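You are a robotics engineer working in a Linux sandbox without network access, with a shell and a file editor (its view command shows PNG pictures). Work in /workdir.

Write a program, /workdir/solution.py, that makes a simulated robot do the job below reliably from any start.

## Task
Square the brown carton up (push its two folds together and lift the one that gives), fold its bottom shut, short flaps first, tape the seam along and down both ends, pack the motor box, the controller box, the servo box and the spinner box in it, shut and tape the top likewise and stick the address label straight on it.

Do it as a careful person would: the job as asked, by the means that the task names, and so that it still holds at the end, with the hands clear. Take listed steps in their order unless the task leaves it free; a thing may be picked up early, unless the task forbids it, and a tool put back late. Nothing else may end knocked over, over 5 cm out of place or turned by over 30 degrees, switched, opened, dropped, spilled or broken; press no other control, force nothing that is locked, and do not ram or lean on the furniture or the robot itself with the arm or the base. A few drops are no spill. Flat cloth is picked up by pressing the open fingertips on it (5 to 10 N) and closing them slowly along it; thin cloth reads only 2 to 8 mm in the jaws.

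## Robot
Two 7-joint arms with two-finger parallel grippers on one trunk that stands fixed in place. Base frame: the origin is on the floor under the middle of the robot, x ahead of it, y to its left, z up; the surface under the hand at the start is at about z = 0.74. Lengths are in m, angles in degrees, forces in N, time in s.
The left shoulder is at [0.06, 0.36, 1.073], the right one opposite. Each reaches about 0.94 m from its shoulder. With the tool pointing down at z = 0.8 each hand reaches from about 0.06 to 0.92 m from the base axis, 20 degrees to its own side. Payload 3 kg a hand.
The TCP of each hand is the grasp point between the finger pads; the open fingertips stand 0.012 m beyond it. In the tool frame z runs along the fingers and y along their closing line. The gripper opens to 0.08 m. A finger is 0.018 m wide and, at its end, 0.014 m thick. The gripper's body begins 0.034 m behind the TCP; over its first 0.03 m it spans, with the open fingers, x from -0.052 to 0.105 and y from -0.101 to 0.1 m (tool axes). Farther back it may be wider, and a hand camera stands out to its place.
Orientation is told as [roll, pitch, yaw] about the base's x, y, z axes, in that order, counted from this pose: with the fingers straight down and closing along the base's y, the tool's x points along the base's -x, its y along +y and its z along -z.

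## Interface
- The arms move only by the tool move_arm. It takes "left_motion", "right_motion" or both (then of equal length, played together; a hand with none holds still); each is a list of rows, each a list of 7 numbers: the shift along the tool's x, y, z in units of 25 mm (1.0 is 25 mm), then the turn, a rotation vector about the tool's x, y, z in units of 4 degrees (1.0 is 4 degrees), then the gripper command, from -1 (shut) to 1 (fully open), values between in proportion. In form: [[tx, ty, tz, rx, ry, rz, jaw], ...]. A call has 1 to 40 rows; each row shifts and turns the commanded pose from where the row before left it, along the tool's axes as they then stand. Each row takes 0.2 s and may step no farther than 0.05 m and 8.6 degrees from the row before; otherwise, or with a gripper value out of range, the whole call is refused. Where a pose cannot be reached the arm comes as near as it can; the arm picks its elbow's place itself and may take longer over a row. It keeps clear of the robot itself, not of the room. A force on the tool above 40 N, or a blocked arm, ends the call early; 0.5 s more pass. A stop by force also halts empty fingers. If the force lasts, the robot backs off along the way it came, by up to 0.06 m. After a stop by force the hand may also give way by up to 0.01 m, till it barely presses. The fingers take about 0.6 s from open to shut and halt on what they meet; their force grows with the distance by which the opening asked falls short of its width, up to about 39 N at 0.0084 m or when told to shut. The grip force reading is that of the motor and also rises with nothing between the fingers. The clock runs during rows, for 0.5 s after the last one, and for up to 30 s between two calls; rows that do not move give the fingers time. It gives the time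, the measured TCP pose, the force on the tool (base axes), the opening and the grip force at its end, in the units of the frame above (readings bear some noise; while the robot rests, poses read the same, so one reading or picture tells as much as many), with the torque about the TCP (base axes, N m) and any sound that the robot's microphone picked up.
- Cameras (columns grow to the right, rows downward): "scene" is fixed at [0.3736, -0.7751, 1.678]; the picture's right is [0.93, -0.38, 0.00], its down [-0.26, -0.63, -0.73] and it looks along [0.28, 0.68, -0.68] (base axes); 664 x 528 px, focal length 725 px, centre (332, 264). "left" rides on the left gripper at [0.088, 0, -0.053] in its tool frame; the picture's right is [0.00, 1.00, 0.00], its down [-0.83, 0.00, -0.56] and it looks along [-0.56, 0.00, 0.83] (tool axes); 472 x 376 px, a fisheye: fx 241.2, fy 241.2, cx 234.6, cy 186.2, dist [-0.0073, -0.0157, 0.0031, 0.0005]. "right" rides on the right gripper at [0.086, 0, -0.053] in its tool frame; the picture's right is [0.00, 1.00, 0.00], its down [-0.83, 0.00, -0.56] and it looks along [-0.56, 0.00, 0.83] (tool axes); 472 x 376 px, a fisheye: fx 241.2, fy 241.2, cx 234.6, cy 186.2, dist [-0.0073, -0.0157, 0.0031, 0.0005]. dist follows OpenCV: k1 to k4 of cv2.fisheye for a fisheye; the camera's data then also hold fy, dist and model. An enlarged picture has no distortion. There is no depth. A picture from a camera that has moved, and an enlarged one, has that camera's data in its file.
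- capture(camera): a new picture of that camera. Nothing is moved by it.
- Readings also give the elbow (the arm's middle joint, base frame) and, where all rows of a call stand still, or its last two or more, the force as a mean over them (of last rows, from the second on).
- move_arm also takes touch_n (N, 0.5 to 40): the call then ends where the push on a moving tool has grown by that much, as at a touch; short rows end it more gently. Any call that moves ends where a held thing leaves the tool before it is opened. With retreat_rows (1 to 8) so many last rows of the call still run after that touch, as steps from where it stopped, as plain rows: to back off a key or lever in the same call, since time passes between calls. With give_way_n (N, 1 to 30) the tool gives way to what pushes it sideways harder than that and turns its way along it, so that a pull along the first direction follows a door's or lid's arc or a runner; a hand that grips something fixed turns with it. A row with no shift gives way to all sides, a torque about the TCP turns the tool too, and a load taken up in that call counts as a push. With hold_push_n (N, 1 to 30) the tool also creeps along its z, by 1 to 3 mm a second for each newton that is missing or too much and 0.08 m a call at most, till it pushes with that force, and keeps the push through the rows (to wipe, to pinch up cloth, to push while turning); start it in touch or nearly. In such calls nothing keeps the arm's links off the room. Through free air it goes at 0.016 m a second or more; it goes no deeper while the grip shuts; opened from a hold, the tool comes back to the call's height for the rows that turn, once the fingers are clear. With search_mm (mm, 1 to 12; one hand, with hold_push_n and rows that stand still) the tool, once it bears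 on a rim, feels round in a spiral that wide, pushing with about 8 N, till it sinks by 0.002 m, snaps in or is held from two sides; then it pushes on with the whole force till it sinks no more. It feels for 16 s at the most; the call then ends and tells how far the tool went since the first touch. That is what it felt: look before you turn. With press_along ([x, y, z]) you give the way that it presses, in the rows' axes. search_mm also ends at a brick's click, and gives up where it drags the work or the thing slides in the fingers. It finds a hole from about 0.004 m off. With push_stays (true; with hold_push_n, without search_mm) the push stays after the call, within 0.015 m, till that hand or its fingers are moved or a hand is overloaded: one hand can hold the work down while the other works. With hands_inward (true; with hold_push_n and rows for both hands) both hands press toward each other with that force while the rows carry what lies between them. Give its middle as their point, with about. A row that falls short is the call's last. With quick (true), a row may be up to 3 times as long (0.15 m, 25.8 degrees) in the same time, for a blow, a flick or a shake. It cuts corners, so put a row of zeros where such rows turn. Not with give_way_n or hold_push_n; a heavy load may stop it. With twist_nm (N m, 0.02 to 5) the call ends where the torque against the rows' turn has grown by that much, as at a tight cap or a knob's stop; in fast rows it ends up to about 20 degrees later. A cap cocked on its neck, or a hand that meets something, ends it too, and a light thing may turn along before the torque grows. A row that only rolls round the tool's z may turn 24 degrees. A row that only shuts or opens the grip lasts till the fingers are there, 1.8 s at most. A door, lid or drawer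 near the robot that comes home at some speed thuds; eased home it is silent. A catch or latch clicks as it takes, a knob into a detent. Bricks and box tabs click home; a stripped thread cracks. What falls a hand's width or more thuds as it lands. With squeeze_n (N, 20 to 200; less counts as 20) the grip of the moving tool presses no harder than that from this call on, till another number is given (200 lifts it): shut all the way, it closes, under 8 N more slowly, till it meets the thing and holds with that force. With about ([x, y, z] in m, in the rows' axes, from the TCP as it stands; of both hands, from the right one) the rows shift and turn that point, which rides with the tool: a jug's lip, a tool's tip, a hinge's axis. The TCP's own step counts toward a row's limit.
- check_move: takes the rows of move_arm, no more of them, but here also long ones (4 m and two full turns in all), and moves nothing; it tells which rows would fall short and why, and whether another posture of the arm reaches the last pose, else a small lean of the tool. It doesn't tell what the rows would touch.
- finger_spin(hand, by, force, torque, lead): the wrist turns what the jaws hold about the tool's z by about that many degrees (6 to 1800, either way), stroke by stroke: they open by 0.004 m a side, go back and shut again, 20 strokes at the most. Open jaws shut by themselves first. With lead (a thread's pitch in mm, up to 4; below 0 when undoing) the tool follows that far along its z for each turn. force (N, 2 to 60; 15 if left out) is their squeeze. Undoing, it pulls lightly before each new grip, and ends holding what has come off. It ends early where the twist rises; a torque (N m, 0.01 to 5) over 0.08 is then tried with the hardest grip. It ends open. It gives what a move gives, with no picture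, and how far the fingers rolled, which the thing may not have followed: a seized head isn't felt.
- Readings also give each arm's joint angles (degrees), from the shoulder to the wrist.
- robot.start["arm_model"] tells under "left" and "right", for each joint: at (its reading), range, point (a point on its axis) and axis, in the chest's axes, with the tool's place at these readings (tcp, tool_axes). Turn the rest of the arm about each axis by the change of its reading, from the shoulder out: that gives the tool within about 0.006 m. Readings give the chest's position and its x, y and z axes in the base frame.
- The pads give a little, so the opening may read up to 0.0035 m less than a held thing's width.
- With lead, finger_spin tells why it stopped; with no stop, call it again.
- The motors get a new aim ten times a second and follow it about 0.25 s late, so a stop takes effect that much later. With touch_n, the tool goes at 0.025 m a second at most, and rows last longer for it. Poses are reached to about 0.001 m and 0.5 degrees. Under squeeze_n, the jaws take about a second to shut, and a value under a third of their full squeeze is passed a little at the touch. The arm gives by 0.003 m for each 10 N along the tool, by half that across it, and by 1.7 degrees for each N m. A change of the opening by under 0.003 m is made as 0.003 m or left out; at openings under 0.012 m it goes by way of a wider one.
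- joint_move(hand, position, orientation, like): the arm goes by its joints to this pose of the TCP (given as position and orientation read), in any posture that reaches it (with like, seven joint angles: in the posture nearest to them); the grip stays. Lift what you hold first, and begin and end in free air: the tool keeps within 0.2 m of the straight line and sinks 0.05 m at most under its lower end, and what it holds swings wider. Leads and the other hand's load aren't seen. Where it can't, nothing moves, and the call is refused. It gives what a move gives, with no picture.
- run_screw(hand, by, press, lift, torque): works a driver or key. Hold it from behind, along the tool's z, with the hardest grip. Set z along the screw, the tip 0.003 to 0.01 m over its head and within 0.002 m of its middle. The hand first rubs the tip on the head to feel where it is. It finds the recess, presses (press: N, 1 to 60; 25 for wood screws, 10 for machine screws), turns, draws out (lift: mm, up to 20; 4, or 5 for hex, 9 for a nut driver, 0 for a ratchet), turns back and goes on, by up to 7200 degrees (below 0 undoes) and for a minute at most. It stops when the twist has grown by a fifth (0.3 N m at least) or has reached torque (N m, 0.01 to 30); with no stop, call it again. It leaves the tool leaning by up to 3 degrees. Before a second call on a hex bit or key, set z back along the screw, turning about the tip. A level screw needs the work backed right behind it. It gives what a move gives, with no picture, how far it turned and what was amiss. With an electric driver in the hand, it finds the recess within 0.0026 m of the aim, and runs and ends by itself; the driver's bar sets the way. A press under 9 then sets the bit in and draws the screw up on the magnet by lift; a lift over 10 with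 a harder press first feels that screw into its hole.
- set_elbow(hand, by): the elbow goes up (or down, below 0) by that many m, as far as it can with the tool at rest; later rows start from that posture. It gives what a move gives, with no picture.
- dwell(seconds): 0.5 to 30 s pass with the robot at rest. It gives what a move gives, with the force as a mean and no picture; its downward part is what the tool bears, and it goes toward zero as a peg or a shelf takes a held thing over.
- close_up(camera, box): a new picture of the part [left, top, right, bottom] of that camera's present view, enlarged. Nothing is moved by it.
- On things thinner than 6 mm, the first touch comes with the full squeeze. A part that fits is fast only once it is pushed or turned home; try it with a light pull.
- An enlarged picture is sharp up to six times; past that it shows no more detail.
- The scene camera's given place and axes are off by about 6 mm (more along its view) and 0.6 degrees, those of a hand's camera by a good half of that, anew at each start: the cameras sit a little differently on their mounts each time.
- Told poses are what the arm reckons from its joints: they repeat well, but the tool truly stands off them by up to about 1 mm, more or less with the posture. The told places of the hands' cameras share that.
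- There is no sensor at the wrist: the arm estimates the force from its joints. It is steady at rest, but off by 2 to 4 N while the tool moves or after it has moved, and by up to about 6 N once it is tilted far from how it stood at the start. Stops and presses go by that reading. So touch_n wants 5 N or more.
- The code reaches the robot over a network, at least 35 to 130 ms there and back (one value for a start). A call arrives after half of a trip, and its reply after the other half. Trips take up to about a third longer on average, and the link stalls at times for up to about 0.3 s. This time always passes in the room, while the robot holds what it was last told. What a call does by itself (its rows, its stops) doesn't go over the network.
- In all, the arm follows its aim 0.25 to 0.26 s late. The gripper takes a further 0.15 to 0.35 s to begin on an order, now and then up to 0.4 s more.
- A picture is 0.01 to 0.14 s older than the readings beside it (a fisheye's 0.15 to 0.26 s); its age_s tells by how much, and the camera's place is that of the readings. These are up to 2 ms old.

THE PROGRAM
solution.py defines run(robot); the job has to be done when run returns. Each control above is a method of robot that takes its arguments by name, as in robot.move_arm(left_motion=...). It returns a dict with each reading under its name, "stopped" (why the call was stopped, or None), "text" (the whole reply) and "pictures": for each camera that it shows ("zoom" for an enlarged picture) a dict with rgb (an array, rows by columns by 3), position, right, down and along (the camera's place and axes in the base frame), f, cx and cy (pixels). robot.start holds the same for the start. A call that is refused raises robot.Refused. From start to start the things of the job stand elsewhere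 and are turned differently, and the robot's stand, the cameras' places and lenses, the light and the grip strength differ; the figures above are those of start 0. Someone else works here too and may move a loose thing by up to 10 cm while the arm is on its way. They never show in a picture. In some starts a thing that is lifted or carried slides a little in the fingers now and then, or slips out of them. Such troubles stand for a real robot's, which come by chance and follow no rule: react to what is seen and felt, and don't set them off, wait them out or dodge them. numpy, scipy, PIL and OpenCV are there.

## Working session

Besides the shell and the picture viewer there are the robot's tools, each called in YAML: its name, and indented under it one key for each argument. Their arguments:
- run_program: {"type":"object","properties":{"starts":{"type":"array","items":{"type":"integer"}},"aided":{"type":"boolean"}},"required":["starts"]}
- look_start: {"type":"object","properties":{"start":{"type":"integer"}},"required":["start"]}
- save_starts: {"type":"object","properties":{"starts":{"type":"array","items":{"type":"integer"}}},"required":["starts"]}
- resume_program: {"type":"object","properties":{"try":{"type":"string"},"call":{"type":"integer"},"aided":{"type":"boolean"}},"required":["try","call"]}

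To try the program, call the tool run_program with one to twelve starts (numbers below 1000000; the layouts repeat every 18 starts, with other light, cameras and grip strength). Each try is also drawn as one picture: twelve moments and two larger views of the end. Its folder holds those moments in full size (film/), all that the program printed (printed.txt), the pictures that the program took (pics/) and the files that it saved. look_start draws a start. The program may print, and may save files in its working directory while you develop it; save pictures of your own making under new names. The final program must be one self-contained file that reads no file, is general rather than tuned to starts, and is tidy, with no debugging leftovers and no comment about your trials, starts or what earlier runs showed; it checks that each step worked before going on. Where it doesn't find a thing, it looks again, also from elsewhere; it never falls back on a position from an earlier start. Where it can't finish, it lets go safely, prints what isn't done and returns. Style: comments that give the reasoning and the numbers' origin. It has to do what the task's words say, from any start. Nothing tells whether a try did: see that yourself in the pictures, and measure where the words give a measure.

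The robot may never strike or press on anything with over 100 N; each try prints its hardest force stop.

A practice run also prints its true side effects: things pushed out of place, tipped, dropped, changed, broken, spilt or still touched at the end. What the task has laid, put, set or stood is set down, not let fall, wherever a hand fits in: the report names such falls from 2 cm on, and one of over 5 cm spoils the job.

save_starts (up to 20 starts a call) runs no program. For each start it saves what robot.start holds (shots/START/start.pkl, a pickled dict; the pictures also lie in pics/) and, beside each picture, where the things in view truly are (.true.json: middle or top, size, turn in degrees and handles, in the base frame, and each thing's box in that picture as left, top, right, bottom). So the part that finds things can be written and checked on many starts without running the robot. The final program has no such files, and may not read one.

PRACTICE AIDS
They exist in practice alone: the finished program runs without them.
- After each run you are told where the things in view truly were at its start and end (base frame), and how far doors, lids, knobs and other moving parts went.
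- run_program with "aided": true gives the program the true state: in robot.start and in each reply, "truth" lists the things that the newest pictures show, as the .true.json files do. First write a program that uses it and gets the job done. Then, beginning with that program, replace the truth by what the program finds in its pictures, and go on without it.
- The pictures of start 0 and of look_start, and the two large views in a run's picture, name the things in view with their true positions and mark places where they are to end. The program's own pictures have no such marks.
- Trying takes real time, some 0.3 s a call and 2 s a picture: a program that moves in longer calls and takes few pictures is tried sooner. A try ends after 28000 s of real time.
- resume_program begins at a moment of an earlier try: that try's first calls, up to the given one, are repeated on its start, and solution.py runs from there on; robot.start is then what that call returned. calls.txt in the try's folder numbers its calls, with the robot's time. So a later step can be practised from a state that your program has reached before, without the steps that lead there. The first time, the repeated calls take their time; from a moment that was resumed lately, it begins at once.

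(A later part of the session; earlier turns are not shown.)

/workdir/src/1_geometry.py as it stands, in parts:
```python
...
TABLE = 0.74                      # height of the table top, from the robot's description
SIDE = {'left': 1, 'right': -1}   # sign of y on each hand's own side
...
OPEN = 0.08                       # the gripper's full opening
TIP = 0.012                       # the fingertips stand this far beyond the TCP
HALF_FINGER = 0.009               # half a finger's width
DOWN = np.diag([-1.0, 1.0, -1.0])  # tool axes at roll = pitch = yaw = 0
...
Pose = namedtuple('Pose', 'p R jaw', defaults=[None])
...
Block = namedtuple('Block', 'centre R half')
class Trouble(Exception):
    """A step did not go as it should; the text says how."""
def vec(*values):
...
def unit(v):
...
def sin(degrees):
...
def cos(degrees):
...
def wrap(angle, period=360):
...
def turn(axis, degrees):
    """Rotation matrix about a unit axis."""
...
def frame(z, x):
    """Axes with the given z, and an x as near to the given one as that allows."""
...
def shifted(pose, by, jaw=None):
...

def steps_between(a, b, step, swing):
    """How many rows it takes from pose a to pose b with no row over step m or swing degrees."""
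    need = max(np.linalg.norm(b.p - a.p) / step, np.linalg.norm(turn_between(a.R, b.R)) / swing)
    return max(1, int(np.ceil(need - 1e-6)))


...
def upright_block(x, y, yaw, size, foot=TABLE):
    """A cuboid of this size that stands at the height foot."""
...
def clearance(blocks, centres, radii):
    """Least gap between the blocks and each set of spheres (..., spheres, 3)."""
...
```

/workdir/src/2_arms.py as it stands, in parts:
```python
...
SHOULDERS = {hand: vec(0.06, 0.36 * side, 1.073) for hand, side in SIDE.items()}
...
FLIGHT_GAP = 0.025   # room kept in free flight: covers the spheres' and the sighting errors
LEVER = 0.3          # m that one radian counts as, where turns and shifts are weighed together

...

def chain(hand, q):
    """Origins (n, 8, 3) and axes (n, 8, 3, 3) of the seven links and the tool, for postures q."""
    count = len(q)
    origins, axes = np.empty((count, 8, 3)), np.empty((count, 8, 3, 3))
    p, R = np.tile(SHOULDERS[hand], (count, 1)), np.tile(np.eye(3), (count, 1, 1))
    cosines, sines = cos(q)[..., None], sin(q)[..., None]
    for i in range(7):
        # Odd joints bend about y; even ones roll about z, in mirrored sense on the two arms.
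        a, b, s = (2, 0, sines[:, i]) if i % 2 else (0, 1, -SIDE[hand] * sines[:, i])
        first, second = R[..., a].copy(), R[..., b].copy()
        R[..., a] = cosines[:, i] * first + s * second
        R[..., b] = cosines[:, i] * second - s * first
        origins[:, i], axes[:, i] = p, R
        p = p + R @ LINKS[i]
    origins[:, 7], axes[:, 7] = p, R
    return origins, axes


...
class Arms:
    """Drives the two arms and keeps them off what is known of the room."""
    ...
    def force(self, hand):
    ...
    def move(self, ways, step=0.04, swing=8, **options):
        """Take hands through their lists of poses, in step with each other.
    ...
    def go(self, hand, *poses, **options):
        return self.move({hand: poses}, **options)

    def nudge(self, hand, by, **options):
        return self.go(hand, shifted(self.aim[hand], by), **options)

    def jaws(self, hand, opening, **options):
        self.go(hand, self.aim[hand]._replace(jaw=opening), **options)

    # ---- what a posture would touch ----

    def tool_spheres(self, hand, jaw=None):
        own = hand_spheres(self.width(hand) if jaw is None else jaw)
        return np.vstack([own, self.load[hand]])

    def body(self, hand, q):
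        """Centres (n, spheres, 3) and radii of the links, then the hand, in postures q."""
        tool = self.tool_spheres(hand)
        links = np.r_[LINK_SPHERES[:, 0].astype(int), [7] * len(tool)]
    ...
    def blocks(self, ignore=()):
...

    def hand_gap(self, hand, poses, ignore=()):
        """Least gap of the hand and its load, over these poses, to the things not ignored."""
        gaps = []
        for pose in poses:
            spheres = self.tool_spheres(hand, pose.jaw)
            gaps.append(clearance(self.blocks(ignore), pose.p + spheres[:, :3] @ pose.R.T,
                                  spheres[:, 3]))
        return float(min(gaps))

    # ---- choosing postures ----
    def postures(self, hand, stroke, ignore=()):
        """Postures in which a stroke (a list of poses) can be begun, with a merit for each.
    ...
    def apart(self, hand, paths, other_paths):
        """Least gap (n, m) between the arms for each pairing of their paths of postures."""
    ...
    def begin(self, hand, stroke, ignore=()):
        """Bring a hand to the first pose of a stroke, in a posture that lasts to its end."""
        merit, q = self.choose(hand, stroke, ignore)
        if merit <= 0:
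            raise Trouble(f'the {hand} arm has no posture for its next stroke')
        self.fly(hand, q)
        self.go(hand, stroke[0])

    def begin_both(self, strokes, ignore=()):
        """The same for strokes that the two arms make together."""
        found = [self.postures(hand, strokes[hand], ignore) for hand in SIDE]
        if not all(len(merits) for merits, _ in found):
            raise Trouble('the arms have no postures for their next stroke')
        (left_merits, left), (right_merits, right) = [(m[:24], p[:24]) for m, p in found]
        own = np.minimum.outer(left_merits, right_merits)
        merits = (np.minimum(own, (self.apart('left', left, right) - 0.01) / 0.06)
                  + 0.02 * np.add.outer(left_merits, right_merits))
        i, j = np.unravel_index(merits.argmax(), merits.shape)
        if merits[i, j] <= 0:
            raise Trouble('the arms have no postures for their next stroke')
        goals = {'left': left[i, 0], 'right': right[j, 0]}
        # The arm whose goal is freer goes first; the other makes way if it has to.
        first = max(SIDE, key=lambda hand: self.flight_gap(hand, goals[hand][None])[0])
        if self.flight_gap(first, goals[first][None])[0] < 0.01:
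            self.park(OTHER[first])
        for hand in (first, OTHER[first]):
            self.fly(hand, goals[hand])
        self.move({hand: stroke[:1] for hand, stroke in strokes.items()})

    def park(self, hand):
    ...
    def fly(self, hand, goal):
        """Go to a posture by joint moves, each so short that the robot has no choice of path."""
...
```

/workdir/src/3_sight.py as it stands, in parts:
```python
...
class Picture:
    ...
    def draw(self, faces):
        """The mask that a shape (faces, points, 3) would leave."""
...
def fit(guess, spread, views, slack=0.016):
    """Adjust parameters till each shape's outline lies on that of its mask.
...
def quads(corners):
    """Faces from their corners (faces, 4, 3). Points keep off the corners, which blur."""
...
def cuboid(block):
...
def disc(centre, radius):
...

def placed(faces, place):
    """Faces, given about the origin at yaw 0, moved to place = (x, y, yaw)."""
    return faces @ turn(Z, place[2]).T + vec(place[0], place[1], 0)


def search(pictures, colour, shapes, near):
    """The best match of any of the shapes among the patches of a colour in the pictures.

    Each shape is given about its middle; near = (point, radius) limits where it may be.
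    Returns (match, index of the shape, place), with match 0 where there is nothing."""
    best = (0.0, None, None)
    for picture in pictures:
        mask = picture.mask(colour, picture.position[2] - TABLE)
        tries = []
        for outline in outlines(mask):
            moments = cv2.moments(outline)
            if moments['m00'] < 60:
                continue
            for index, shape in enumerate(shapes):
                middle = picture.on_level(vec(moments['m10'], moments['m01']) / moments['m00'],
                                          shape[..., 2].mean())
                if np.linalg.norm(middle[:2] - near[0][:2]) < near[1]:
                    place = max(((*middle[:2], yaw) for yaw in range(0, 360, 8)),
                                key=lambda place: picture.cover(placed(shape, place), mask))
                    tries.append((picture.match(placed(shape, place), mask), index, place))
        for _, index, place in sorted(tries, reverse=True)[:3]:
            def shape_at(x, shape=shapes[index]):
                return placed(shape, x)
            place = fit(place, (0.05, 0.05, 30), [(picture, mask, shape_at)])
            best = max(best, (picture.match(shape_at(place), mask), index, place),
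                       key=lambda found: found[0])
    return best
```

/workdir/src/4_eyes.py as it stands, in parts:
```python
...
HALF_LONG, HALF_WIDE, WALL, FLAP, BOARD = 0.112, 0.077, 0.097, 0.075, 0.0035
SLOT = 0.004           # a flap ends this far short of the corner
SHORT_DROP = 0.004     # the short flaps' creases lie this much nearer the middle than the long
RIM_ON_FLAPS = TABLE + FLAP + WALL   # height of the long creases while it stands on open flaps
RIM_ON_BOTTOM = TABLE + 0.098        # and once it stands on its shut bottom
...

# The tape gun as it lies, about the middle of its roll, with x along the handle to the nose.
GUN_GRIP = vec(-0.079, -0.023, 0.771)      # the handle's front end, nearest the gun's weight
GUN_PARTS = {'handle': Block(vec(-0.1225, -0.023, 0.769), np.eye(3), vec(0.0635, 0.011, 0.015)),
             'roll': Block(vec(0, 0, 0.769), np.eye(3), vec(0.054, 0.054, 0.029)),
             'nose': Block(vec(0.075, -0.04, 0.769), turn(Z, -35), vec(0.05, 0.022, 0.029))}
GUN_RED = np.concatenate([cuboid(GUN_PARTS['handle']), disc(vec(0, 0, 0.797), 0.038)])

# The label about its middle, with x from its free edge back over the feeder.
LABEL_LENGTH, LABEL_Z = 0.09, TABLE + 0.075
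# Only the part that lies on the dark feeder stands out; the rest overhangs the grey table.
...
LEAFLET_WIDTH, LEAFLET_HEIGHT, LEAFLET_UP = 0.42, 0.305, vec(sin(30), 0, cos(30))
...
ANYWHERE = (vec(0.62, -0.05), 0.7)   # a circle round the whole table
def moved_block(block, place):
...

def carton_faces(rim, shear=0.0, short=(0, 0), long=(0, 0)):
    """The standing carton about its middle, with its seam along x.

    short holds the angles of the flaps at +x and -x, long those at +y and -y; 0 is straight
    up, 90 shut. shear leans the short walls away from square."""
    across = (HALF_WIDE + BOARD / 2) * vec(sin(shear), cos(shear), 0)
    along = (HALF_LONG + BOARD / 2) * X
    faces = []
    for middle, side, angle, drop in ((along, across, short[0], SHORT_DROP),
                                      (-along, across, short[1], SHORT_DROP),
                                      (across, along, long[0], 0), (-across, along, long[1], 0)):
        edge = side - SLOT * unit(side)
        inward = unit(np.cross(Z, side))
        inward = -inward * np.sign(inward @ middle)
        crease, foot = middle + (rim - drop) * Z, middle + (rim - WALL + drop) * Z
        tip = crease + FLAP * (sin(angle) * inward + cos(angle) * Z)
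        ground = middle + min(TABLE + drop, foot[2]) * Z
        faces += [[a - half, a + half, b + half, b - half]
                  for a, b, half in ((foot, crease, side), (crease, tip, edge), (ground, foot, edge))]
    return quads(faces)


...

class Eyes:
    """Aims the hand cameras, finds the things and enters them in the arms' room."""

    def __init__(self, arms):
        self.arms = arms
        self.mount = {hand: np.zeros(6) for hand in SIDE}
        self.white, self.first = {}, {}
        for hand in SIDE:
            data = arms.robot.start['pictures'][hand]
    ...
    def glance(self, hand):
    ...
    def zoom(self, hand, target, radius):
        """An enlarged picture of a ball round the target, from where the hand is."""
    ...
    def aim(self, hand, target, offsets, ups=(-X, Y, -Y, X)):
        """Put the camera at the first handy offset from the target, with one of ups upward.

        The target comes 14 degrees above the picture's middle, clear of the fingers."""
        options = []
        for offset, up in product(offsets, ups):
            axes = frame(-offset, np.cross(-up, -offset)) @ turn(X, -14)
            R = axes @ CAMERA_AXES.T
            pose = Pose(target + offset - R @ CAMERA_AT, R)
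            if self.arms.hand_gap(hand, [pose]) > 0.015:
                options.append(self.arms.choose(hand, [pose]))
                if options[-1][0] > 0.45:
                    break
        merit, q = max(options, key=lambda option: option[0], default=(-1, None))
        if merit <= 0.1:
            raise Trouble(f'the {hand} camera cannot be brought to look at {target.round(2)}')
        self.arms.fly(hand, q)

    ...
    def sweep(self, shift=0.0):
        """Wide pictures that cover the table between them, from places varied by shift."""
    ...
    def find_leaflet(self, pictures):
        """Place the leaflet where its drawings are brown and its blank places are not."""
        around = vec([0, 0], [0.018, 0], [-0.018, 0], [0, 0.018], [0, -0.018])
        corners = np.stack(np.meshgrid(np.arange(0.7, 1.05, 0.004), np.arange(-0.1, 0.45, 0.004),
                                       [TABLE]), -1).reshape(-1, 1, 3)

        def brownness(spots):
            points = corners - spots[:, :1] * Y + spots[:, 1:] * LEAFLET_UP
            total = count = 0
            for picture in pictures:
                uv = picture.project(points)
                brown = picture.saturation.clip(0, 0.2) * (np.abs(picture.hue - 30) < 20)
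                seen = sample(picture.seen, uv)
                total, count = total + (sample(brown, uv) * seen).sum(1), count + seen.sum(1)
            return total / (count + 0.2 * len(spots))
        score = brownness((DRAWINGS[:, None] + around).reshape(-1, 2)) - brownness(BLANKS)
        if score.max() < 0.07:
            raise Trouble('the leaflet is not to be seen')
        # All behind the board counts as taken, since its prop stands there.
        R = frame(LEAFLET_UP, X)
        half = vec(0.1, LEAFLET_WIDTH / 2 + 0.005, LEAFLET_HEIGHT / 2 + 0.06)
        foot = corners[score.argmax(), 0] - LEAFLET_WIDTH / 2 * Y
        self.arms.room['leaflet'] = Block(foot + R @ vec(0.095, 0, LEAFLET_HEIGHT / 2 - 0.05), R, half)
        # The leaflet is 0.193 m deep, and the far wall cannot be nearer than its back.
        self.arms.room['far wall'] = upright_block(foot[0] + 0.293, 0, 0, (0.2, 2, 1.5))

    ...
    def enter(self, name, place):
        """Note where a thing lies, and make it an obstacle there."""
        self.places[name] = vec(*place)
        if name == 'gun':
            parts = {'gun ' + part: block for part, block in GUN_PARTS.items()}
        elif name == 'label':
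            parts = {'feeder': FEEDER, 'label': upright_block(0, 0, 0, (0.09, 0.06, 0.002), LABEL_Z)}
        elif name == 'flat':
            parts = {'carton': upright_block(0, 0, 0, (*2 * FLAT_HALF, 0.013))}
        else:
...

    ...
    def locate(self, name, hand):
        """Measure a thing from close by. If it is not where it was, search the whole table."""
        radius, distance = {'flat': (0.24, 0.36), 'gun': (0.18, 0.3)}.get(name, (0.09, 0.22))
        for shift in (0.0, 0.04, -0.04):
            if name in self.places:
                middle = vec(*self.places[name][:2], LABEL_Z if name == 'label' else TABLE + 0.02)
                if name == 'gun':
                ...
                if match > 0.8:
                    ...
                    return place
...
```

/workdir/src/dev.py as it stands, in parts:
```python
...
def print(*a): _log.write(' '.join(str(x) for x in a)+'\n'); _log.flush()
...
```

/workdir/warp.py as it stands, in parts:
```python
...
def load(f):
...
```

```bash
cd /workdir; python3 - <<'E'
import re
p='src/4_eyes.py'; s=open(p).read()
old=s[s.index("# The tape gun as it lies"):s.index("# The label about its middle")]
new='''# The tape gun as it lies, about the middle of its roll, with x along the handle to the nose.
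GUN_GRIP = vec(-0.079, -0.025, 0.771)      # the handle's front end, nearest the gun's weight
GUN_ROLLER, ROLLER = vec(0.106, -0.06, 0.769), 0.012   # the roller's middle and its radius
GUN_PARTS = {'handle': Block(vec(-0.123, -0.025, 0.769), np.eye(3), vec(0.064, 0.0105, 0.015)),
             'roll': Block(vec(0, 0, 0.769), np.eye(3), vec(0.054, 0.054, 0.029)),
             'nose': Block(vec(0.075, -0.04, 0.769), turn(Z, -35), vec(0.05, 0.022, 0.029))}
GUN_RED = np.concatenate([cuboid(GUN_PARTS['handle']), disc(vec(0.001, 0.002, 0.797), 0.036)])

'''
s=s.replace(old,new)
old=s[s.index("def carton_faces"):s.index("class Eyes")]
new='''# The opened carton. Its seam runs along the x of place. rim is the height of the long creases,
# or None while it still lies on a long wall. shear leans the short walls away from square.
# short holds the angles of the upper flaps at +x and -x, long those at +y and -y: 0 is in
# line with the wall, 90 shut.
Carton = namedtuple('Carton', 'place rim shear short long')


def carton_faces(carton):
    """Walls and flaps of the opened carton, about its middle."""
    rim = carton.rim or RIM_ON_FLAPS
    across = (HALF_WIDE + BOARD / 2) * vec(sin(carton.shear), cos(carton.shear), 0)
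    along = (HALF_LONG + BOARD / 2) * X
    corners = []
    for middle, side, angle, drop in zip((along, -along, across, -across), (across, across, along, along),
                                         (*carton.short, *carton.long), (SHORT_DROP, SHORT_DROP, 0, 0)):
        edge = side - SLOT * unit(side)
        inward = unit(vec(-side[1], side[0], 0))
        inward = -inward * np.sign(inward @ middle)
        crease, foot = middle + (rim - drop) * Z, middle + (rim - WALL + drop) * Z
        tip = crease + FLAP * (sin(angle) * inward + cos(angle) * Z)
        ground = middle + min(TABLE + drop, foot[2]) * Z
        corners += [[a - half, a + half, b + half, b - half]
                    for a, b, half in ((foot, crease, side), (crease, tip, edge), (ground, foot, edge))]
    faces = quads(corners)
    if carton.rim is None:
        faces = (faces - (rim - WALL / 2) * Z) @ turn(X, 90).T + (TABLE + across[1]) * Z
    return faces


'''
s=s.replace(old,new)
s=s.replace("foot = corners[score.argmax(), 0] - LEAFLET_WIDTH / 2 * Y\n","# The fit tends to put the board up to 25 mm too far off, so it is taken that much nearer.\n        foot = corners[score.argmax(), 0] - LEAFLET_WIDTH / 2 * Y - 0.02 * X\n")
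s=s.replace("radius, distance = {'flat': (0.24, 0.36), 'gun': (0.18, 0.3)}.get(name, (0.09, 0.22))",
 "radius, distance = {'flat': (0.24, 0.36), 'gun': (0.18, 0.3),\n                            'label': (0.11, 0.22)}.get(name, (0.09, 0.22))")
s=s.replace("""                if name == 'gun':
                    middle = placed(GUN_GRIP * vec(0.7, 1, 1), self.places[name])
""","""                if name in ('gun', 'label'):
                    middle = placed(vec(-0.055, -0.02, 0.77) if name == 'gun' else
                                    vec(0.03, 0, LABEL_Z - 0.02), self.places[name])
""").replace("middle = vec(*self.places[name][:2], LABEL_Z if name == 'label' else TABLE + 0.02)","middle = vec(*self.places[name][:2], TABLE + 0.02)")
s=s.rstrip('\n')+'''

    def unmoved(self, hand, faces, colour, tolerance):
        """Whether a last glance, from where the hand waits, still shows a shape in its place."""
        picture = self.glance(hand)
        middle = faces.mean((0, 1))
        mask = picture.mask(colour, np.linalg.norm(middle - picture.position))

        def shape(x):
            return placed(faces - middle * vec(1, 1, 0), (*middle[:2] + x[:2], x[2]))
        found = shape(fit([0, 0, 0], (0.01, 0.01, 3), [(picture, mask, shape)]))
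        drawn = picture.draw(found) & picture.seen
        return (np.count_nonzero(drawn & mask) > 0.8 * np.count_nonzero(drawn)
                and np.linalg.norm(found - faces, axis=-1).mean() < tolerance)

    # ---- the opened carton ----

    def enter_carton(self, carton):
        faces = carton_faces(carton).reshape(-1, 3)
        low, high = faces.min(0), faces.max(0)
        self.arms.room['carton'] = moved_block(Block((low + high) / 2, np.eye(3), (high - low) / 2),
                                               carton.place)

    def measure(self, carton, sheared=False):
        """Fit the carton to a slanting view from each side. Returns the match and the carton."""
        self.enter_carton(carton)
        middle = vec(*carton.place[:2], ((carton.rim or RIM_ON_BOTTOM) + FLAP + TABLE) / 2)
        pictures = []
        for hand, side in SIDE.items():
            ways = [turn(Z, side * bearing) @ X for bearing in (125, 110, 140)]
            self.aim(hand, middle, [0.28 * way + 0.27 * Z for way in ways], ways[:1])
            pictures.append(self.zoom(hand, middle, 0.2))

        def carton_at(x):
            return Carton(x[:3], carton.rim, x[3], x[4:6], x[6:])

        def shape(x):
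            return placed(carton_faces(carton_at(x)), x[:3])
        views = [(picture, picture.mask('card', 0.4), shape) for picture in pictures]
        x = fit([*carton.place, carton.shear, *carton.short, *carton.long],
                [0.02, 0.02, 5, 10 if sheared else 0.3, 10, 10, 10, 10], views, 0.024)
        return min(picture.match(shape(x), mask) for picture, mask, _ in views), carton_at(x)

    def locate_carton(self, carton, sheared=False):
        """Measure the carton. If it is not as expected, search the table for it."""
        for shift in (0.0, 0.04, -0.04):
            match, found = self.measure(carton, sheared)
            if match > 0.85:
                self.enter_carton(found)
                return found
            match, _, place = search(self.sweep(shift), 'card', [carton_faces(carton)], ANYWHERE)
            if match > 0.5:
                yaw = carton.place[2] + wrap(place[2] - carton.place[2], 180)
                carton = carton._replace(place=vec(*place[:2], yaw))
        raise Trouble('the carton is not to be found as it was left')


'''
open(p,'w').write(s)

p='src/1_geometry.py'; s=open(p).read()
s=s.replace('''def steps_between(a, b''','''def placed(points, place):
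    """Points, given about the origin at yaw 0, moved to place = (x, y, yaw)."""
    return points @ turn(Z, place[2]).T + vec(place[0], place[1], 0)


def at(place, poses):
    """The same for a list of poses."""
    return [Pose(placed(pose.p, place), turn(Z, place[2]) @ pose.R, pose.jaw) for pose in poses]


def steps_between(a, b''')
open(p,'w').write(s)
p='src/3_sight.py'; s=open(p).read()
old=s[s.index("def placed("):s.index("def search(")]
s=s.replace(old,''); open(p,'w').write(s)
p='src/2_arms.py'; s=open(p).read()
s=s.replace('''    # ---- what a posture would touch ----
''','''    def press(self, hand, way, force, reach):
        """Creep from free air along a unit vector, reach m at most, till the push is force.

        Single readings at rest are steadier than the robot's own touch stop, and gentler."""
        start, free = self.aim[hand].p, self.force(hand)
        while (missing := force - (free - self.force(hand)) @ way) > 1.5:
            if (self.aim[hand].p - start) @ way > reach:
                raise Trouble(f'the {hand} hand feels nothing where it should press')
            self.nudge(hand, way * min(missing / STIFFNESS, 0.003))

    # ---- what a posture would touch ----
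''')
s=s.replace("LEVER = 0.3 ","STIFFNESS = 3000     # N/m of an arm along its tool, from the robot's description\nLEVER = 0.3 ")
s=s.replace('''        self.fly(hand, q)
        self.go(hand, stroke[0])
''','''        self.fly(hand, q)
        self.arrive({hand: stroke})

    def arrive(self, strokes):
        """Make up the last millimetres after a flight, and give the fingers time to get there."""
        self.move({hand: [stroke[0]] * 3 for hand, stroke in strokes.items()})
''')
s=s.replace("        self.move({hand: stroke[:1] for hand, stroke in strokes.items()})\n","        self.arrive(strokes)\n")
s=s.replace('''    def hand_gap(self, hand, poses, ignore=()):
        """Least gap of the hand and its load, over these poses, to the things not ignored."""
        gaps = []
        for pose in poses:
            spheres = self.tool_spheres(hand, pose.jaw)
            gaps.append(clearance(self.blocks(ignore), pose.p + spheres[:, :3] @ pose.R.T,
                                  spheres[:, 3]))
        return float(min(gaps))
''','''    def swept(self, hand, poses):
        """The spheres (n, 4) of a hand and its load in all of these poses."""
        return np.vstack([carried(self.tool_spheres(hand, pose.jaw), pose) for pose in poses])

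    def gap(self, spheres, ignore=()):
        """Least gap of spheres (n, 4) to the things not ignored."""
        return float(clearance(self.blocks(ignore), spheres[:, :3], spheres[:, 3]))
''')
s=s.replace('''def chain(hand, q):''','''def carried(spheres, pose):
    """Spheres given in a pose's own axes, in the base frame."""
    return np.column_stack([pose.p + spheres[:, :3] @ pose.R.T, spheres[:, 3]])


def chain(hand, q):''')
open(p,'w').write(s)
p='src/4_eyes.py'; s=open(p).read()
s=s.replace("self.arms.hand_gap(hand, [pose]) > 0.015","self.arms.gap(self.arms.swept(hand, [pose])) > 0.015")
open(p,'w').write(s)
E
cat > src/5_strokes.py <<'E'
# ======================================================================================
# Strokes: the hands' poses, each about the middle of the thing that it works on
# ======================================================================================

OUTER_LONG, OUTER_WIDE = HALF_LONG + BOARD / 2, HALF_WIDE + BOARD / 2
LOW_FOLD = -0.185     # x of the flat carton's fold that stays on the table
HINGE = 0.04          # x of the crease about which the other fold swings up,
SHORT_WALL = 0.15     # and the length of that swing's arm


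def raised(pose, height):
    return shifted(pose, height * Z)


def fingertips(place, R, jaw):
    """The pose that has the middle between the fingertips at a place."""
    return Pose(place - TIP * R[:, 2], R, jaw)


def stop_pose(lean, push):
    """Left fingertips as a stop on the table, push m into the low fold, leaning away from it."""
    R = turn(Y, -lean) @ DOWN
    front, heel = R @ vec(-HALF_FINGER, 0, TIP), R @ vec(HALF_FINGER, 0, TIP)
    return Pose(vec(LOW_FOLD + push - front[0], 0, TABLE + 0.0025 - heel[2]), R, 0.03)


def fold_pose(angle, push):
    """The open right hand astride the other fold, with the short wall raised by angle.

    The outer finger leans by 12 degrees, so that its tip hooks under the fold's edge. It
    reaches 5 mm down the edge at first, as the table allows no more, and 11 mm later."""
    R = turn(Z, 90) @ turn(X, 12) @ DOWN
    fold = vec(HINGE + SHORT_WALL * cos(angle), 0, TABLE + 0.007 + SHORT_WALL * sin(angle))
    depth = np.interp(angle, (0, 40), (0.005, 0.011))
    tip = fold - depth * vec(min(sin(12) / cos(12), cos(angle) / sin(angle)), 0, 1)
    return Pose(tip + R @ vec(0, OPEN / 2, -TIP) - push * X, R, OPEN)


def side_pose(hand, middle, half, pitch, jaw, roll=0.0):
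    """A hand that points inward along y and down by pitch, its fingers' edge half from middle."""
    up = turn(Y, roll) @ Z
    R = frame(-SIDE[hand] * cos(pitch) * Y - sin(pitch) * up, up)
    return fingertips(middle + SIDE[hand] * (half + HALF_FINGER * abs(sin(pitch))) * Y, R, jaw)


# Rolling the carton between both hands about y: the height of the grip at the start, in the
# air and at the end, half the width gripped, the opening, and roll and pitch at start and end.
Roll = namedtuple('Roll', 'heights half jaw rolls pitches')
# From lying on a long wall to standing on its top flaps, held by the short walls' middles.
STAND_UP = Roll((TABLE + OUTER_WIDE, 0.905, RIM_ON_FLAPS - WALL / 2 + 0.002), OUTER_LONG, 0.045,
                (0, 90), (22, 22))
# From there onto its taped bottom, held 20 mm toward the open top so that the hands end
# clear of the table. At the end the cameras are uppermost, and allow a pitch of 30 at most.
TURN_OVER = Roll((RIM_ON_FLAPS - WALL / 2 - 0.02, 0.92, TABLE + 0.075), OUTER_WIDE, 0.07,
                 (-180, 0), (38, 30))


def roll_pose(hand, roll, height, share, out):
    """A hand's pose after this share of a roll, out m off the wall."""
    angle, pitch = (np.interp(share, (0, 1), ends) for ends in (roll.rolls, roll.pitches))
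    return side_pose(hand, height * Z, roll.half + out, pitch * cos(angle), roll.jaw, angle)


def roll_stroke(hand, roll):
    """The parts of a roll: come down, grip, lift and roll, set down, let go, leave."""
    start, air, end = roll.heights
    squeeze = -0.005   # into each wall: about 10 N, enough to carry the carton by friction
    return [[roll_pose(hand, roll, *values) for values in part] for part in (
        [(start + 0.16, 0, 0.05), (start + 0.04, 0, 0.025), (start, 0, 0.012)],
        [(start, 0, squeeze)],
        [(air, share, squeeze) for share in np.linspace(0, 1, 31)],
        [(end, 1, squeeze)],
        [(end, 1, 0.008)],
        [(end + 0.04, 1, 0.03), (end + 0.17, 1, 0.07)])]


# Ways of the fingers over the flaps, as (inward from the crease, up from it).
# The short flaps spring back by nearly half, so they are creased right down to their walls.
SHORT_FLAP_IN = [(-0.03, 0.13), (-0.03, 0.05), (0, 0.05), (0.01, 0.047), (0.02, 0.04), (0.025, 0.03),
                 (0.025, -0.022), (0.022, -0.03), (0.005, -0.03)]
SHORT_FLAP_OUT = [(0.025, -0.02), (0.025, 0.03), (0.01, 0.13)]
LONG_FLAP_IN = [(-0.09, 0.17), (-0.08, 0.032), (-0.04, 0.034), (-0.02, 0.048), (0.005, 0.055),
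                (0.022, 0.05), (0.033, 0.04), (0.04, 0.028), (0.045, 0.018), (0.05, 0.011)]
LONG_FLAP_OUT = [(0.03, 0.035), (0, 0.06), (-0.06, 0.16)]
SPREAD_IN = [(0.033, 0.13), (0.033, 0.054), (0.021, 0.054), (-0.0045, 0.049), (-0.032, 0.034),
             (-0.05, 0.018), (-0.055, 0.002)]
SPREAD_OUT = [(-0.045, 0.03), (-0.03, 0.08), (-0.07, 0.18)]


def short_flap_stroke(hand, carton, way):
    """An upright, open hand astride a short wall; the right one takes the end at +x.

    On a sheared carton the hands work toward its sharp corners, which draws it square."""
    end = -SIDE[hand]
    home = turn(Z, -carton.place[2]) @ (SHOULDERS[hand] - vec(*carton.place[:2], 0))
    R = turn(Z, -90 * np.sign(home[1])) @ DOWN
    aside = np.clip(0.0015 * carton.shear, -0.018, 0.018)
    return at(carton.place, [fingertips(vec(end * (HALF_LONG - inward + OPEN / 2), end * aside,
                                            carton.rim - SHORT_DROP + up), R, OPEN)
                             for inward, up in way])


def long_flap_stroke(hand, carton, way):
    return at(carton.place, [side_pose(hand, (carton.rim + up) * Z, HALF_WIDE - inward, 30, 0.07)
                             for inward, up in way])


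def spread_stroke(hand, carton, way):
    """The fingers' lower edge draws a long flap outward."""
    R = side_pose(hand, 0 * Z, 0, 45, OPEN).R
    return at(carton.place, [Pose(vec(0, SIDE[hand] * (HALF_WIDE - BOARD / 2 - inward), carton.rim + up)
                                  - R @ vec(-HALF_FINGER, 0, TIP), R, OPEN) for inward, up in way])


def top_of(carton):
    return carton.rim + 0.003


def hold_both_flaps(carton, height):
    """The open left hand with a finger on each long flap, leaning away from the far end."""
    return at(carton.place, [fingertips(vec(-0.07, 0, top_of(carton) + 0.004 + height),
                                        turn(Y, -25) @ DOWN, OPEN)])[0]


def hold_left_flap(carton, height):
    """The left hand on its own side's flap, clear of the gun's way along the seam."""
    return at(carton.place, [side_pose('left', (top_of(carton) + 0.006 + height) * Z,
                                       0.05 + max(height - 0.02, 0), 45, OPEN)])[0]


# The gun's roller as (x, up from the top), and the handle's angle: 90 is upright, 0 points to -x.
# The tape sticks where the roller presses it with 4 N or more.
# Sideways the upright gun is soft in the jaws: 14 mm into the far wall make 5 to 6 N.
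FAR_WALL = OUTER_LONG + ROLLER - 0.014
GUN_READY = [(0.15, 0.1, 88), (FAR_WALL + 0.034, 0.03, 88), (FAR_WALL + 0.034, -0.046, 88)]
GUN_FAR_END = [(FAR_WALL, -0.046, 88), (FAR_WALL, -0.008, 88)]
# The roller has to be wholly above the top before it moves in, or it catches the flaps' ends.
GUN_FAR_EDGE = [(OUTER_LONG, 0.003, 88), (OUTER_LONG + 0.001, 0.013, 88),
                (OUTER_LONG - 0.008, 0.0145, 88), (OUTER_LONG - 0.008, 0.0145, 100)]
# At over 20 degrees the gun's frame would catch on the near wall.
GUN_NEAR_EDGE = [(-OUTER_LONG + 0.004, 0.019, 100), (-OUTER_LONG - 0.012, 0.016, 12),
                 (-OUTER_LONG - 0.017, 0.004, 12), (-OUTER_LONG - 0.017, -0.012, 12)]
# The blade cuts only tape that spans freely, so the gun goes on down off the wall and then tilts.
GUN_CUT = [(-OUTER_LONG - 0.016, -0.042, 25), (-OUTER_LONG - 0.016, -0.07, 35),
           (-OUTER_LONG - 0.016, -0.07, 54)]
GUN_AWAY = [(-OUTER_LONG - 0.045, -0.07, 52), (-OUTER_LONG - 0.09, 0.07, 52)]
# The roller in the tool frame, with the gun gripped as meant.
ROLLER_IN_HAND = Pose(DOWN @ (GUN_ROLLER - GUN_GRIP), np.eye(3))


def gun_stroke(carton, way, grip=ROLLER_IN_HAND):
    """The right hand's poses for a way of the roller; the gun turns about the roller."""
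    points = [way[0]]
    for a, b in zip(way, way[1:]):
        points += [*np.linspace(a, b, int(abs(b[2] - a[2]) / 4) + 2)[1:]]
    poses = []
    for x, up, angle in points:
        R = frame(Y, vec(-cos(angle), 0, sin(angle))) @ grip.R.T
        poses.append(Pose(vec(x, 0, top_of(carton) + up) - R @ grip.p, R, 0.0))
    return at(carton.place, poses)


# The gripper's body is 0.2 m long in a carton of 0.22 m, and the short flaps need 75 mm at each
# end, so the boxes go in two stacks across the middle. For each: its y there, the box that it
# goes on, whether the jaws span its length, how far from its middle toward the hand's camera
# (that is, -y) it is held, and how far the hand leans to keep that camera above the rim.
Slot = namedtuple('Slot', 'y below lengthwise offset lean')
SLOTS = {'servo box': Slot(-0.047, None, True, -0.013, 25),
         'motor box': Slot(0.03, None, False, 0.028, 15),
         'controller box': Slot(0.0255, 'motor box', False, 0.025, 15),
         'spinner box': Slot(-0.051, 'servo box', False, -0.005, 20)}
CARTON_FLOOR = TABLE + BOARD


def box_pose(slot, foot, height, jaw):
    """The hand on a box that stands at the origin, 6 mm down its sides, with the jaws along x."""
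    return Pose(vec(0, -slot.offset, foot + height - 0.006),
                frame(vec(0, -sin(slot.lean), -cos(slot.lean)), -Y), jaw)


def label_pose(x, y, z, pitch, side, jaw):
    """Fingertips at a place, one above the other, pointing along +x and down by pitch."""
    return fingertips(vec(x, y, z), frame(vec(cos(pitch), 0, -sin(pitch)), side * Y), jaw)


def peel_stroke(side):
    """Come round the label's free edge; pinch it, bent up in line with the jaws; peel it up."""
    x, z = -0.029, LABEL_Z + 0.008
    return ([label_pose(x + dx, 0, z + dz, 35, side, 0.03)
             for dx, dz in ((-0.05, 0.13), (-0.04, 0), (-0.02, -0.004), (0, -0.003))],
            [label_pose(x + dx, 0, z + dz, 35, side, 0)
             for dx, dz in ((0, 0), (-0.005, 0.01), (-0.02, 0.035), (-0.06, 0.1))])


LABEL_ASIDE = 0.04   # the leaflet shows the label on one long flap, lengthwise and centred


def stick_stroke(carton, side):
    """Swing the label down about its far end; free the fingers from it; leave."""
    def about_end(angle, radius=0.072):
        return label_pose(LABEL_LENGTH / 2 - radius * cos(angle), LABEL_ASIDE,
                          top_of(carton) + radius * sin(angle), 50, side, 0)
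    down = [raised(about_end(57), 0.09), raised(about_end(57), 0.005),
            *map(about_end, (57, 48, 40, 30, 20, 12, 9))]
    # The upper finger lifts off while the lower one, on the glue, stays and then slides back.
    opened = shifted(down[-1], 0.007 * vec(sin(50), 0, cos(50)), 0.014)
    free = [opened, shifted(opened, vec(-0.02, 0, 0.002)), shifted(opened, vec(-0.05, 0, 0.04))]
    return at(carton.place, down), at(carton.place, free)


E
python3 - <<'E'
from off import *
# offline: merits of the key strokes over candidate sites
class R0: 
    start=pickle.load(open('shots/15/start.pkl','rb'))
a=Arms(R0); a.room['left wall']=upright_block(0.6,0.64,0,(2,0.2,1.5))
def best(h,st): m,_=a.postures(h,st,('table',) if 0 else ()); return m[0] if len(m) else -1
def both(st):
    (lm,l),(rm,r)=[[x[:24] for x in a.postures(h,st[h])] for h in SIDE]
    if not len(lm) or not len(rm): return '-1'
    g=a.apart('left',l,r); m=np.minimum(np.minimum.outer(lm,rm),(g-0.01)/0.06); i,j=np.unravel_index(m.argmax(),m.shape)
    return f'{lm[i]:.2f}/{rm[j]:.2f}/{g[i,j]*100:.0f}'
print('S1')
for x,y,yaw in [(0.44,-0.15,-90),(0.40,-0.15,-90),(0.52,-0.15,-90),(0.44,-0.22,-90),(0.44,0,-90),(0.44,-0.1,-70),(0.44,-0.1,-110),(0.52,0,-110),(0.40,0.05,-90)]:
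    P=vec(x,y,yaw); C=vec(*placed(vec(-0.063,0,0),P)[:2],yaw)
    sq={'left':at(P,[raised(stop_pose(4,-0.01),0.1),stop_pose(4,0),stop_pose(32,0)]),'right':at(P,[raised(fold_pose(2,-0.015),0.1)]+[fold_pose(t,0) for t in (2,30,60,83)])}
    su={h:at(C+[0,0,90],sum(roll_stroke(h,STAND_UP),[])) for h in SIDE}
    c=Carton(C,RIM_ON_FLAPS,12,(0,0),(0,0)); sf={h:short_flap_stroke(h,c,SHORT_FLAP_IN) for h in SIDE}
    print(P,'square',both(sq),'stand',both(su),'short',both(sf))
print('S2')
for x,y,yaw in [(0.59,-0.05,0),(0.59,-0.05,-10),(0.57,-0.05,-10),(0.61,-0.05,0),(0.59,-0.11,0),(0.59,-0.11,-10),(0.59,0.0,0),(0.59,0,-10),(0.57,0,-20),(0.55,0,-20)]:
    P=vec(x,y,yaw); out=[]
    for rim in (RIM_ON_FLAPS,RIM_ON_BOTTOM):
        c=Carton(P,rim,0,(90,90),(0,0))
        out+=['long',both({h:long_flap_stroke(h,c,LONG_FLAP_IN) for h in SIDE}),'gun',f"{best('right',gun_stroke(c,GUN_READY+GUN_FAR_END+GUN_FAR_EDGE+GUN_NEAR_EDGE+GUN_CUT+GUN_AWAY)):.2f}"]
    out+=['short',both({h:short_flap_stroke(h,c,SHORT_FLAP_IN) for h in SIDE}),'turn',both({h:at(P,sum(roll_stroke(h,TURN_OVER),[])) for h in SIDE}),'spread',both({h:spread_stroke(h,c,SPREAD_IN) for h in SIDE})]
    print(P,*out)
E
```

```text
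S1
[  0.44  -0.15 -90.  ] square 0.94/0.87/17 stand -1 short 0.97/0.96/5
[  0.4   -0.15 -90.  ] square 0.96/0.77/17 stand -1 short 0.92/0.91/5
[  0.52  -0.15 -90.  ] square 0.96/0.97/17 stand -1 short 0.96/0.97/5
[  0.44  -0.22 -90.  ] square 0.96/0.89/17 stand -0.43/0.36/22 short 0.96/0.96/5
[  0.44   0.   -90.  ] square 0.72/0.88/11 stand -1 short 0.97/0.98/5
[  0.44  -0.1  -70.  ] square 0.47/0.97/11 stand -2.17/0.07/22 short 0.76/0.97/5
[   0.44   -0.1  -110.  ] square 0.95/0.56/16 stand -1 short 0.97/0.96/5
[   0.52    0.   -110.  ] square 0.95/0.88/14 stand -1 short 0.96/0.98/5
[  0.4    0.05 -90.  ] square 0.49/0.87/11 stand -0.88/-0.01/12 short 0.52/0.98/5
S2
[ 0.59 -0.05  0.  ] long 0.94/0.95/6 gun 0.20 long 0.94/0.95/6 gun 0.28 short 0.95/0.73/0 turn 0.94/0.94/15 spread 0.94/0.97/1
[  0.59  -0.05 -10.  ] long 0.93/0.94/6 gun 0.31 long 0.94/0.94/6 gun 0.61 short 0.95/0.93/1 turn 0.94/0.94/15 spread 0.95/0.96/1
[  0.57  -0.05 -10.  ] long 0.93/0.94/6 gun 0.19 long 0.93/0.95/6 gun 0.48 short 0.95/0.94/1 turn 0.94/0.94/15 spread 0.94/0.97/1
[ 0.61 -0.05  0.  ] long 0.93/0.95/6 gun 0.34 long 0.94/0.94/6 gun 0.48 short 0.96/0.31/-0 turn 0.94/0.94/15 spread 0.94/0.94/1
[ 0.59 -0.11  0.  ] long 0.94/0.93/6 gun -1.00 long 0.93/0.94/6 gun -1.00 short 0.95/0.93/0 turn 0.93/0.94/15 spread 0.94/0.97/1
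[  0.59  -0.11 -10.  ] long 0.92/0.95/6 gun 0.05 long 0.93/0.95/6 gun 0.35 short 0.95/0.94/1 turn 0.94/0.94/15 spread 0.94/0.97/1
[0.59 0.   0.  ] long 0.94/0.95/6 gun 0.63 long 0.92/0.95/6 gun 0.72 short 0.96/0.15/0 turn 0.94/0.95/15 spread 0.95/0.96/1
[  0.59   0.   -10.  ] long 0.94/0.93/6 gun 0.66 long 0.92/0.93/6 gun 0.79 short 0.96/0.64/1 turn 0.94/0.94/15 spread 0.95/0.96/1
[  0.57   0.   -20.  ] long 0.94/0.94/6 gun -1.00 long 0.94/0.94/6 gun -1.00 short 0.95/0.95/3 turn 0.93/0.94/15 spread 0.95/0.94/1
[  0.55   0.   -20.  ] long 0.94/0.93/6 gun -1.00 long 0.95/0.94/6 gun -1.00 short 0.95/0.95/3 turn 0.94/0.93/15 spread 0.96/0.95/1
```

```bash
cd /workdir; cat > t9.py <<'E'
from off import *
class R0: 
    start=pickle.load(open('shots/15/start.pkl','rb'))
a=Arms(R0); a.room['left wall']=upright_block(0.6,0.64,0,(2,0.2,1.5))
def pair(st):
    (lm,l),(rm,r)=[[x[:24] for x in a.postures(h,st[h])] for h in SIDE]
    if not len(lm) or not len(rm): return None
    g=a.apart('left',l,r); m=np.minimum(np.minimum.outer(lm,rm),(g+0.01)/0.06); i,j=np.unravel_index(m.argmax(),m.shape)
    return lm[i],rm[j],g[i,j],l[i],r[j]
def both(st):
    p=pair(st); return '-1' if p is None else f'{p[0]:.2f}/{p[1]:.2f}/{p[2]*100:.0f}'
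def best(h,st): m,_=a.postures(h,st); return m[0] if len(m) else -1
E
python3 - <<'E'
from t9 import *
c=Carton(vec(0.59,-0.03,-10),RIM_ON_BOTTOM,0,(90,90),(0,0))
for st in ({h:short_flap_stroke(h,c,SHORT_FLAP_IN) for h in SIDE},{h:spread_stroke(h,c,SPREAD_IN) for h in SIDE}):
    p=pair(st); print(p[:3],p[3][-1].round(),p[4][-1].round())
    for k in (0,len(p[3])//3,-1):
        (A_,ra),(B_,rb)=a.body('left',p[3][k][None]),a.body('right',p[4][k][None]); D=np.linalg.norm(A_[0][:,None]-B_[0][None],axis=-1)-ra[:,None]-rb; print(np.unravel_index(D.argmin(),D.shape),D.min().round(3))
C=vec(0.44,-0.087,0)
for n in (2,4,5,6):
    st={h:at(C,sum(roll_stroke(h,STAND_UP)[:n],[])) for h in SIDE}; p=pair(st); print(n,p and (np.round(p[:3],2),p[3][[0,-1]].round(),p[4][[0,-1]].round()))
E
```

```text
(np.float64(0.9485805637941909), np.float64(0.8264058108038954), np.float64(0.014332500698990926)) [ 17.  26.  24. 130. -22.  28. -41.] [ 12.  54.  17.  76. -17.  53. -47.]
(np.int64(12), np.int64(8)) 0.09
(np.int64(12), np.int64(9)) 0.052
(np.int64(12), np.int64(9)) 0.049
(np.float64(0.9497207218869248), np.float64(0.9648679143360251), np.float64(0.013973088065422041)) [ 16.  31.  -0. 113.  63.  52.  48.] [ 15.  20.  -0. 131.  82.  41.  43.]
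(np.int64(33), np.int64(33)) 0.014
(np.int64(33), np.int64(33)) 0.014
(np.int64(33), np.int64(33)) 0.19
2 (array([0.96, 0.96, 0.22]), array([[ 18.,  -5.,  -0., 150.,  91.,  62.,  38.],
       [ 21.,  25.,   4., 139., 107.,  61.,  16.]]), array([[-12.,  -6.,  -0., 151.,  68.,  79.,  35.],
       [ -7.,  22.,   5., 146.,  82.,  67.,  14.]]))
4 (array([0.96, 0.95, 0.22]), array([[ 10.,  -5.,   8., 150.,  91.,  63.,  38.],
       [  6.,  29.,  12., 139., 105.,  81., 100.]]), array([[  3.,  -6., -15., 151.,  67.,  77.,  35.],
       [  3.,  28., -11., 142.,  84.,  96., 100.]]))
5 (array([0.96, 0.95, 0.22]), array([[  8.,  -5.,   9., 150.,  91.,  63.,  38.],
       [  4.,  29.,  12., 140., 103.,  82., 100.]]), array([[  2.,  -6., -14., 151.,  67.,  77.,  35.],
       [  1.,  28., -11., 142.,  82.,  97., 100.]]))
6 None
```

```bash
cd /workdir; python3 - <<'E'
p='src/5_strokes.py'; s=open(p).read()
old=s[s.index('    On a sheared carton the hands'):s.index("def long_flap_stroke")]
new='''    On a sheared carton the hands work toward its sharp corners, which draws it square. Where
    spread long flaps allow it, the left hand leans out of the right forearm's way."""
    end = -SIDE[hand]
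    lean = 12 if hand == 'left' and carton.long[0] < -20 else 0
    R = turn(X, -lean) @ turn(Z, 90) @ DOWN
    aside = np.clip(0.0015 * carton.shear, -0.018, 0.018)
    return at(carton.place, [fingertips(vec(end * (HALF_LONG - inward + OPEN / 2), end * aside,
                                            carton.rim - SHORT_DROP + up), R, OPEN)
                             for inward, up in way])


'''
s=s.replace(old,new).replace("[(end + 0.04, 1, 0.03), (end + 0.17, 1, 0.07)])]","[(end + 0.03, 1, 0.04)])]")
open(p,'w').write(s)
p='src/2_arms.py'; s=open(p).read()
s=s.replace("(self.apart('left', left, right) - 0.01) / 0.06)","(self.apart('left', left, right) + 0.005) / 0.06)")
open(p,'w').write(s)
E
python3 - <<'E'
from t9 import *
for yaw in (-5,-10,-15):
  for x in (0.565,0.58,0.595):
    out=[]
    for y in (-0.08,-0.05,-0.02,0.01):
        P=vec(x,y,yaw); g=min(best('right',gun_stroke(Carton(P,rim,0,(90,90),(0,0)),GUN_READY+GUN_FAR_END+GUN_FAR_EDGE+GUN_NEAR_EDGE+GUN_CUT+GUN_AWAY)) for rim in (RIM_ON_FLAPS,RIM_ON_BOTTOM))
        c=Carton(P,RIM_ON_BOTTOM,0,(0,0),(-43,-43)); out+=[f'| {g:5.2f}',both({h:short_flap_stroke(h,c,SHORT_FLAP_IN) for h in SIDE})]
    print(yaw,x,*out)
for x,y,yaw in [(0.44,-0.15,-90),(0.40,-0.15,-90),(0.52,-0.15,-90),(0.44,-0.22,-90),(0.44,0,-90),(0.44,-0.1,-75),(0.44,-0.1,-105),(0.52,0,-105),(0.41,0.03,-90),(0.41,-0.2,-105),(0.41,0,-75)]:
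    P=vec(x,y,yaw); C=vec(*placed(vec(-0.063,0,0),P)[:2],yaw)
    print(P,both({h:at(C+[0,0,90],sum(roll_stroke(h,STAND_UP),[])) for h in SIDE}),end='; ')
E
```

```text
-5 0.565 | -0.06 0.40/0.95/2 |  0.06 0.11/0.95/2 |  0.27 0.25/0.95/2 |  0.44 0.37/0.80/2
-5 0.58 | -0.06 0.10/0.95/2 |  0.19 0.14/0.95/2 |  0.44 0.27/0.80/2 |  0.64 0.48/0.57/2
-5 0.595 |  0.15 0.27/0.92/1 |  0.38 0.37/0.77/1 |  0.57 0.57/0.55/2 |  0.69 0.46/0.01/2
-10 0.565 | -0.06 0.19/0.96/2 |  0.16 0.29/0.95/2 |  0.34 0.57/0.95/3 |  0.59 0.75/0.91/3
-10 0.58 |  0.10 0.26/0.95/2 |  0.23 0.32/0.95/2 |  0.46 0.62/0.91/3 |  0.68 0.77/0.72/3
-10 0.595 |  0.23 0.51/0.95/2 |  0.40 0.40/0.88/2 |  0.59 0.65/0.71/3 |  0.78 0.95/0.46/3
-15 0.565 |  0.06 0.52/0.96/3 |  0.27 0.77/0.94/4 |  0.28 0.87/0.94/4 |  0.02 0.88/0.94/4
-15 0.58 |  0.17 0.57/0.96/3 |  0.37 0.84/0.94/4 |  0.43 0.82/0.95/4 |  0.15 0.94/0.86/4
-15 0.595 |  0.29 0.71/0.94/3 |  0.48 0.75/0.94/3 |  0.56 0.77/0.84/3 |  0.28 0.96/0.67/3
[  0.44  -0.15 -90.  ] 0.96/0.95/22; [  0.4   -0.15 -90.  ] 0.96/0.96/22; [  0.52  -0.15 -90.  ] 0.56/0.51/22; [  0.44  -0.22 -90.  ] 0.95/0.95/22; [  0.44   0.   -90.  ] 0.33/0.96/22; [  0.44  -0.1  -75.  ] 0.32/0.74/22; [   0.44   -0.1  -105.  ] 0.35/0.50/22; [   0.52    0.   -105.  ] 0.09/0.96/22; [  0.41   0.03 -90.  ] -0.29/0.96/21; [   0.41   -0.2  -105.  ] 0.38/0.46/22; [  0.41   0.   -75.  ] -1; 
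```

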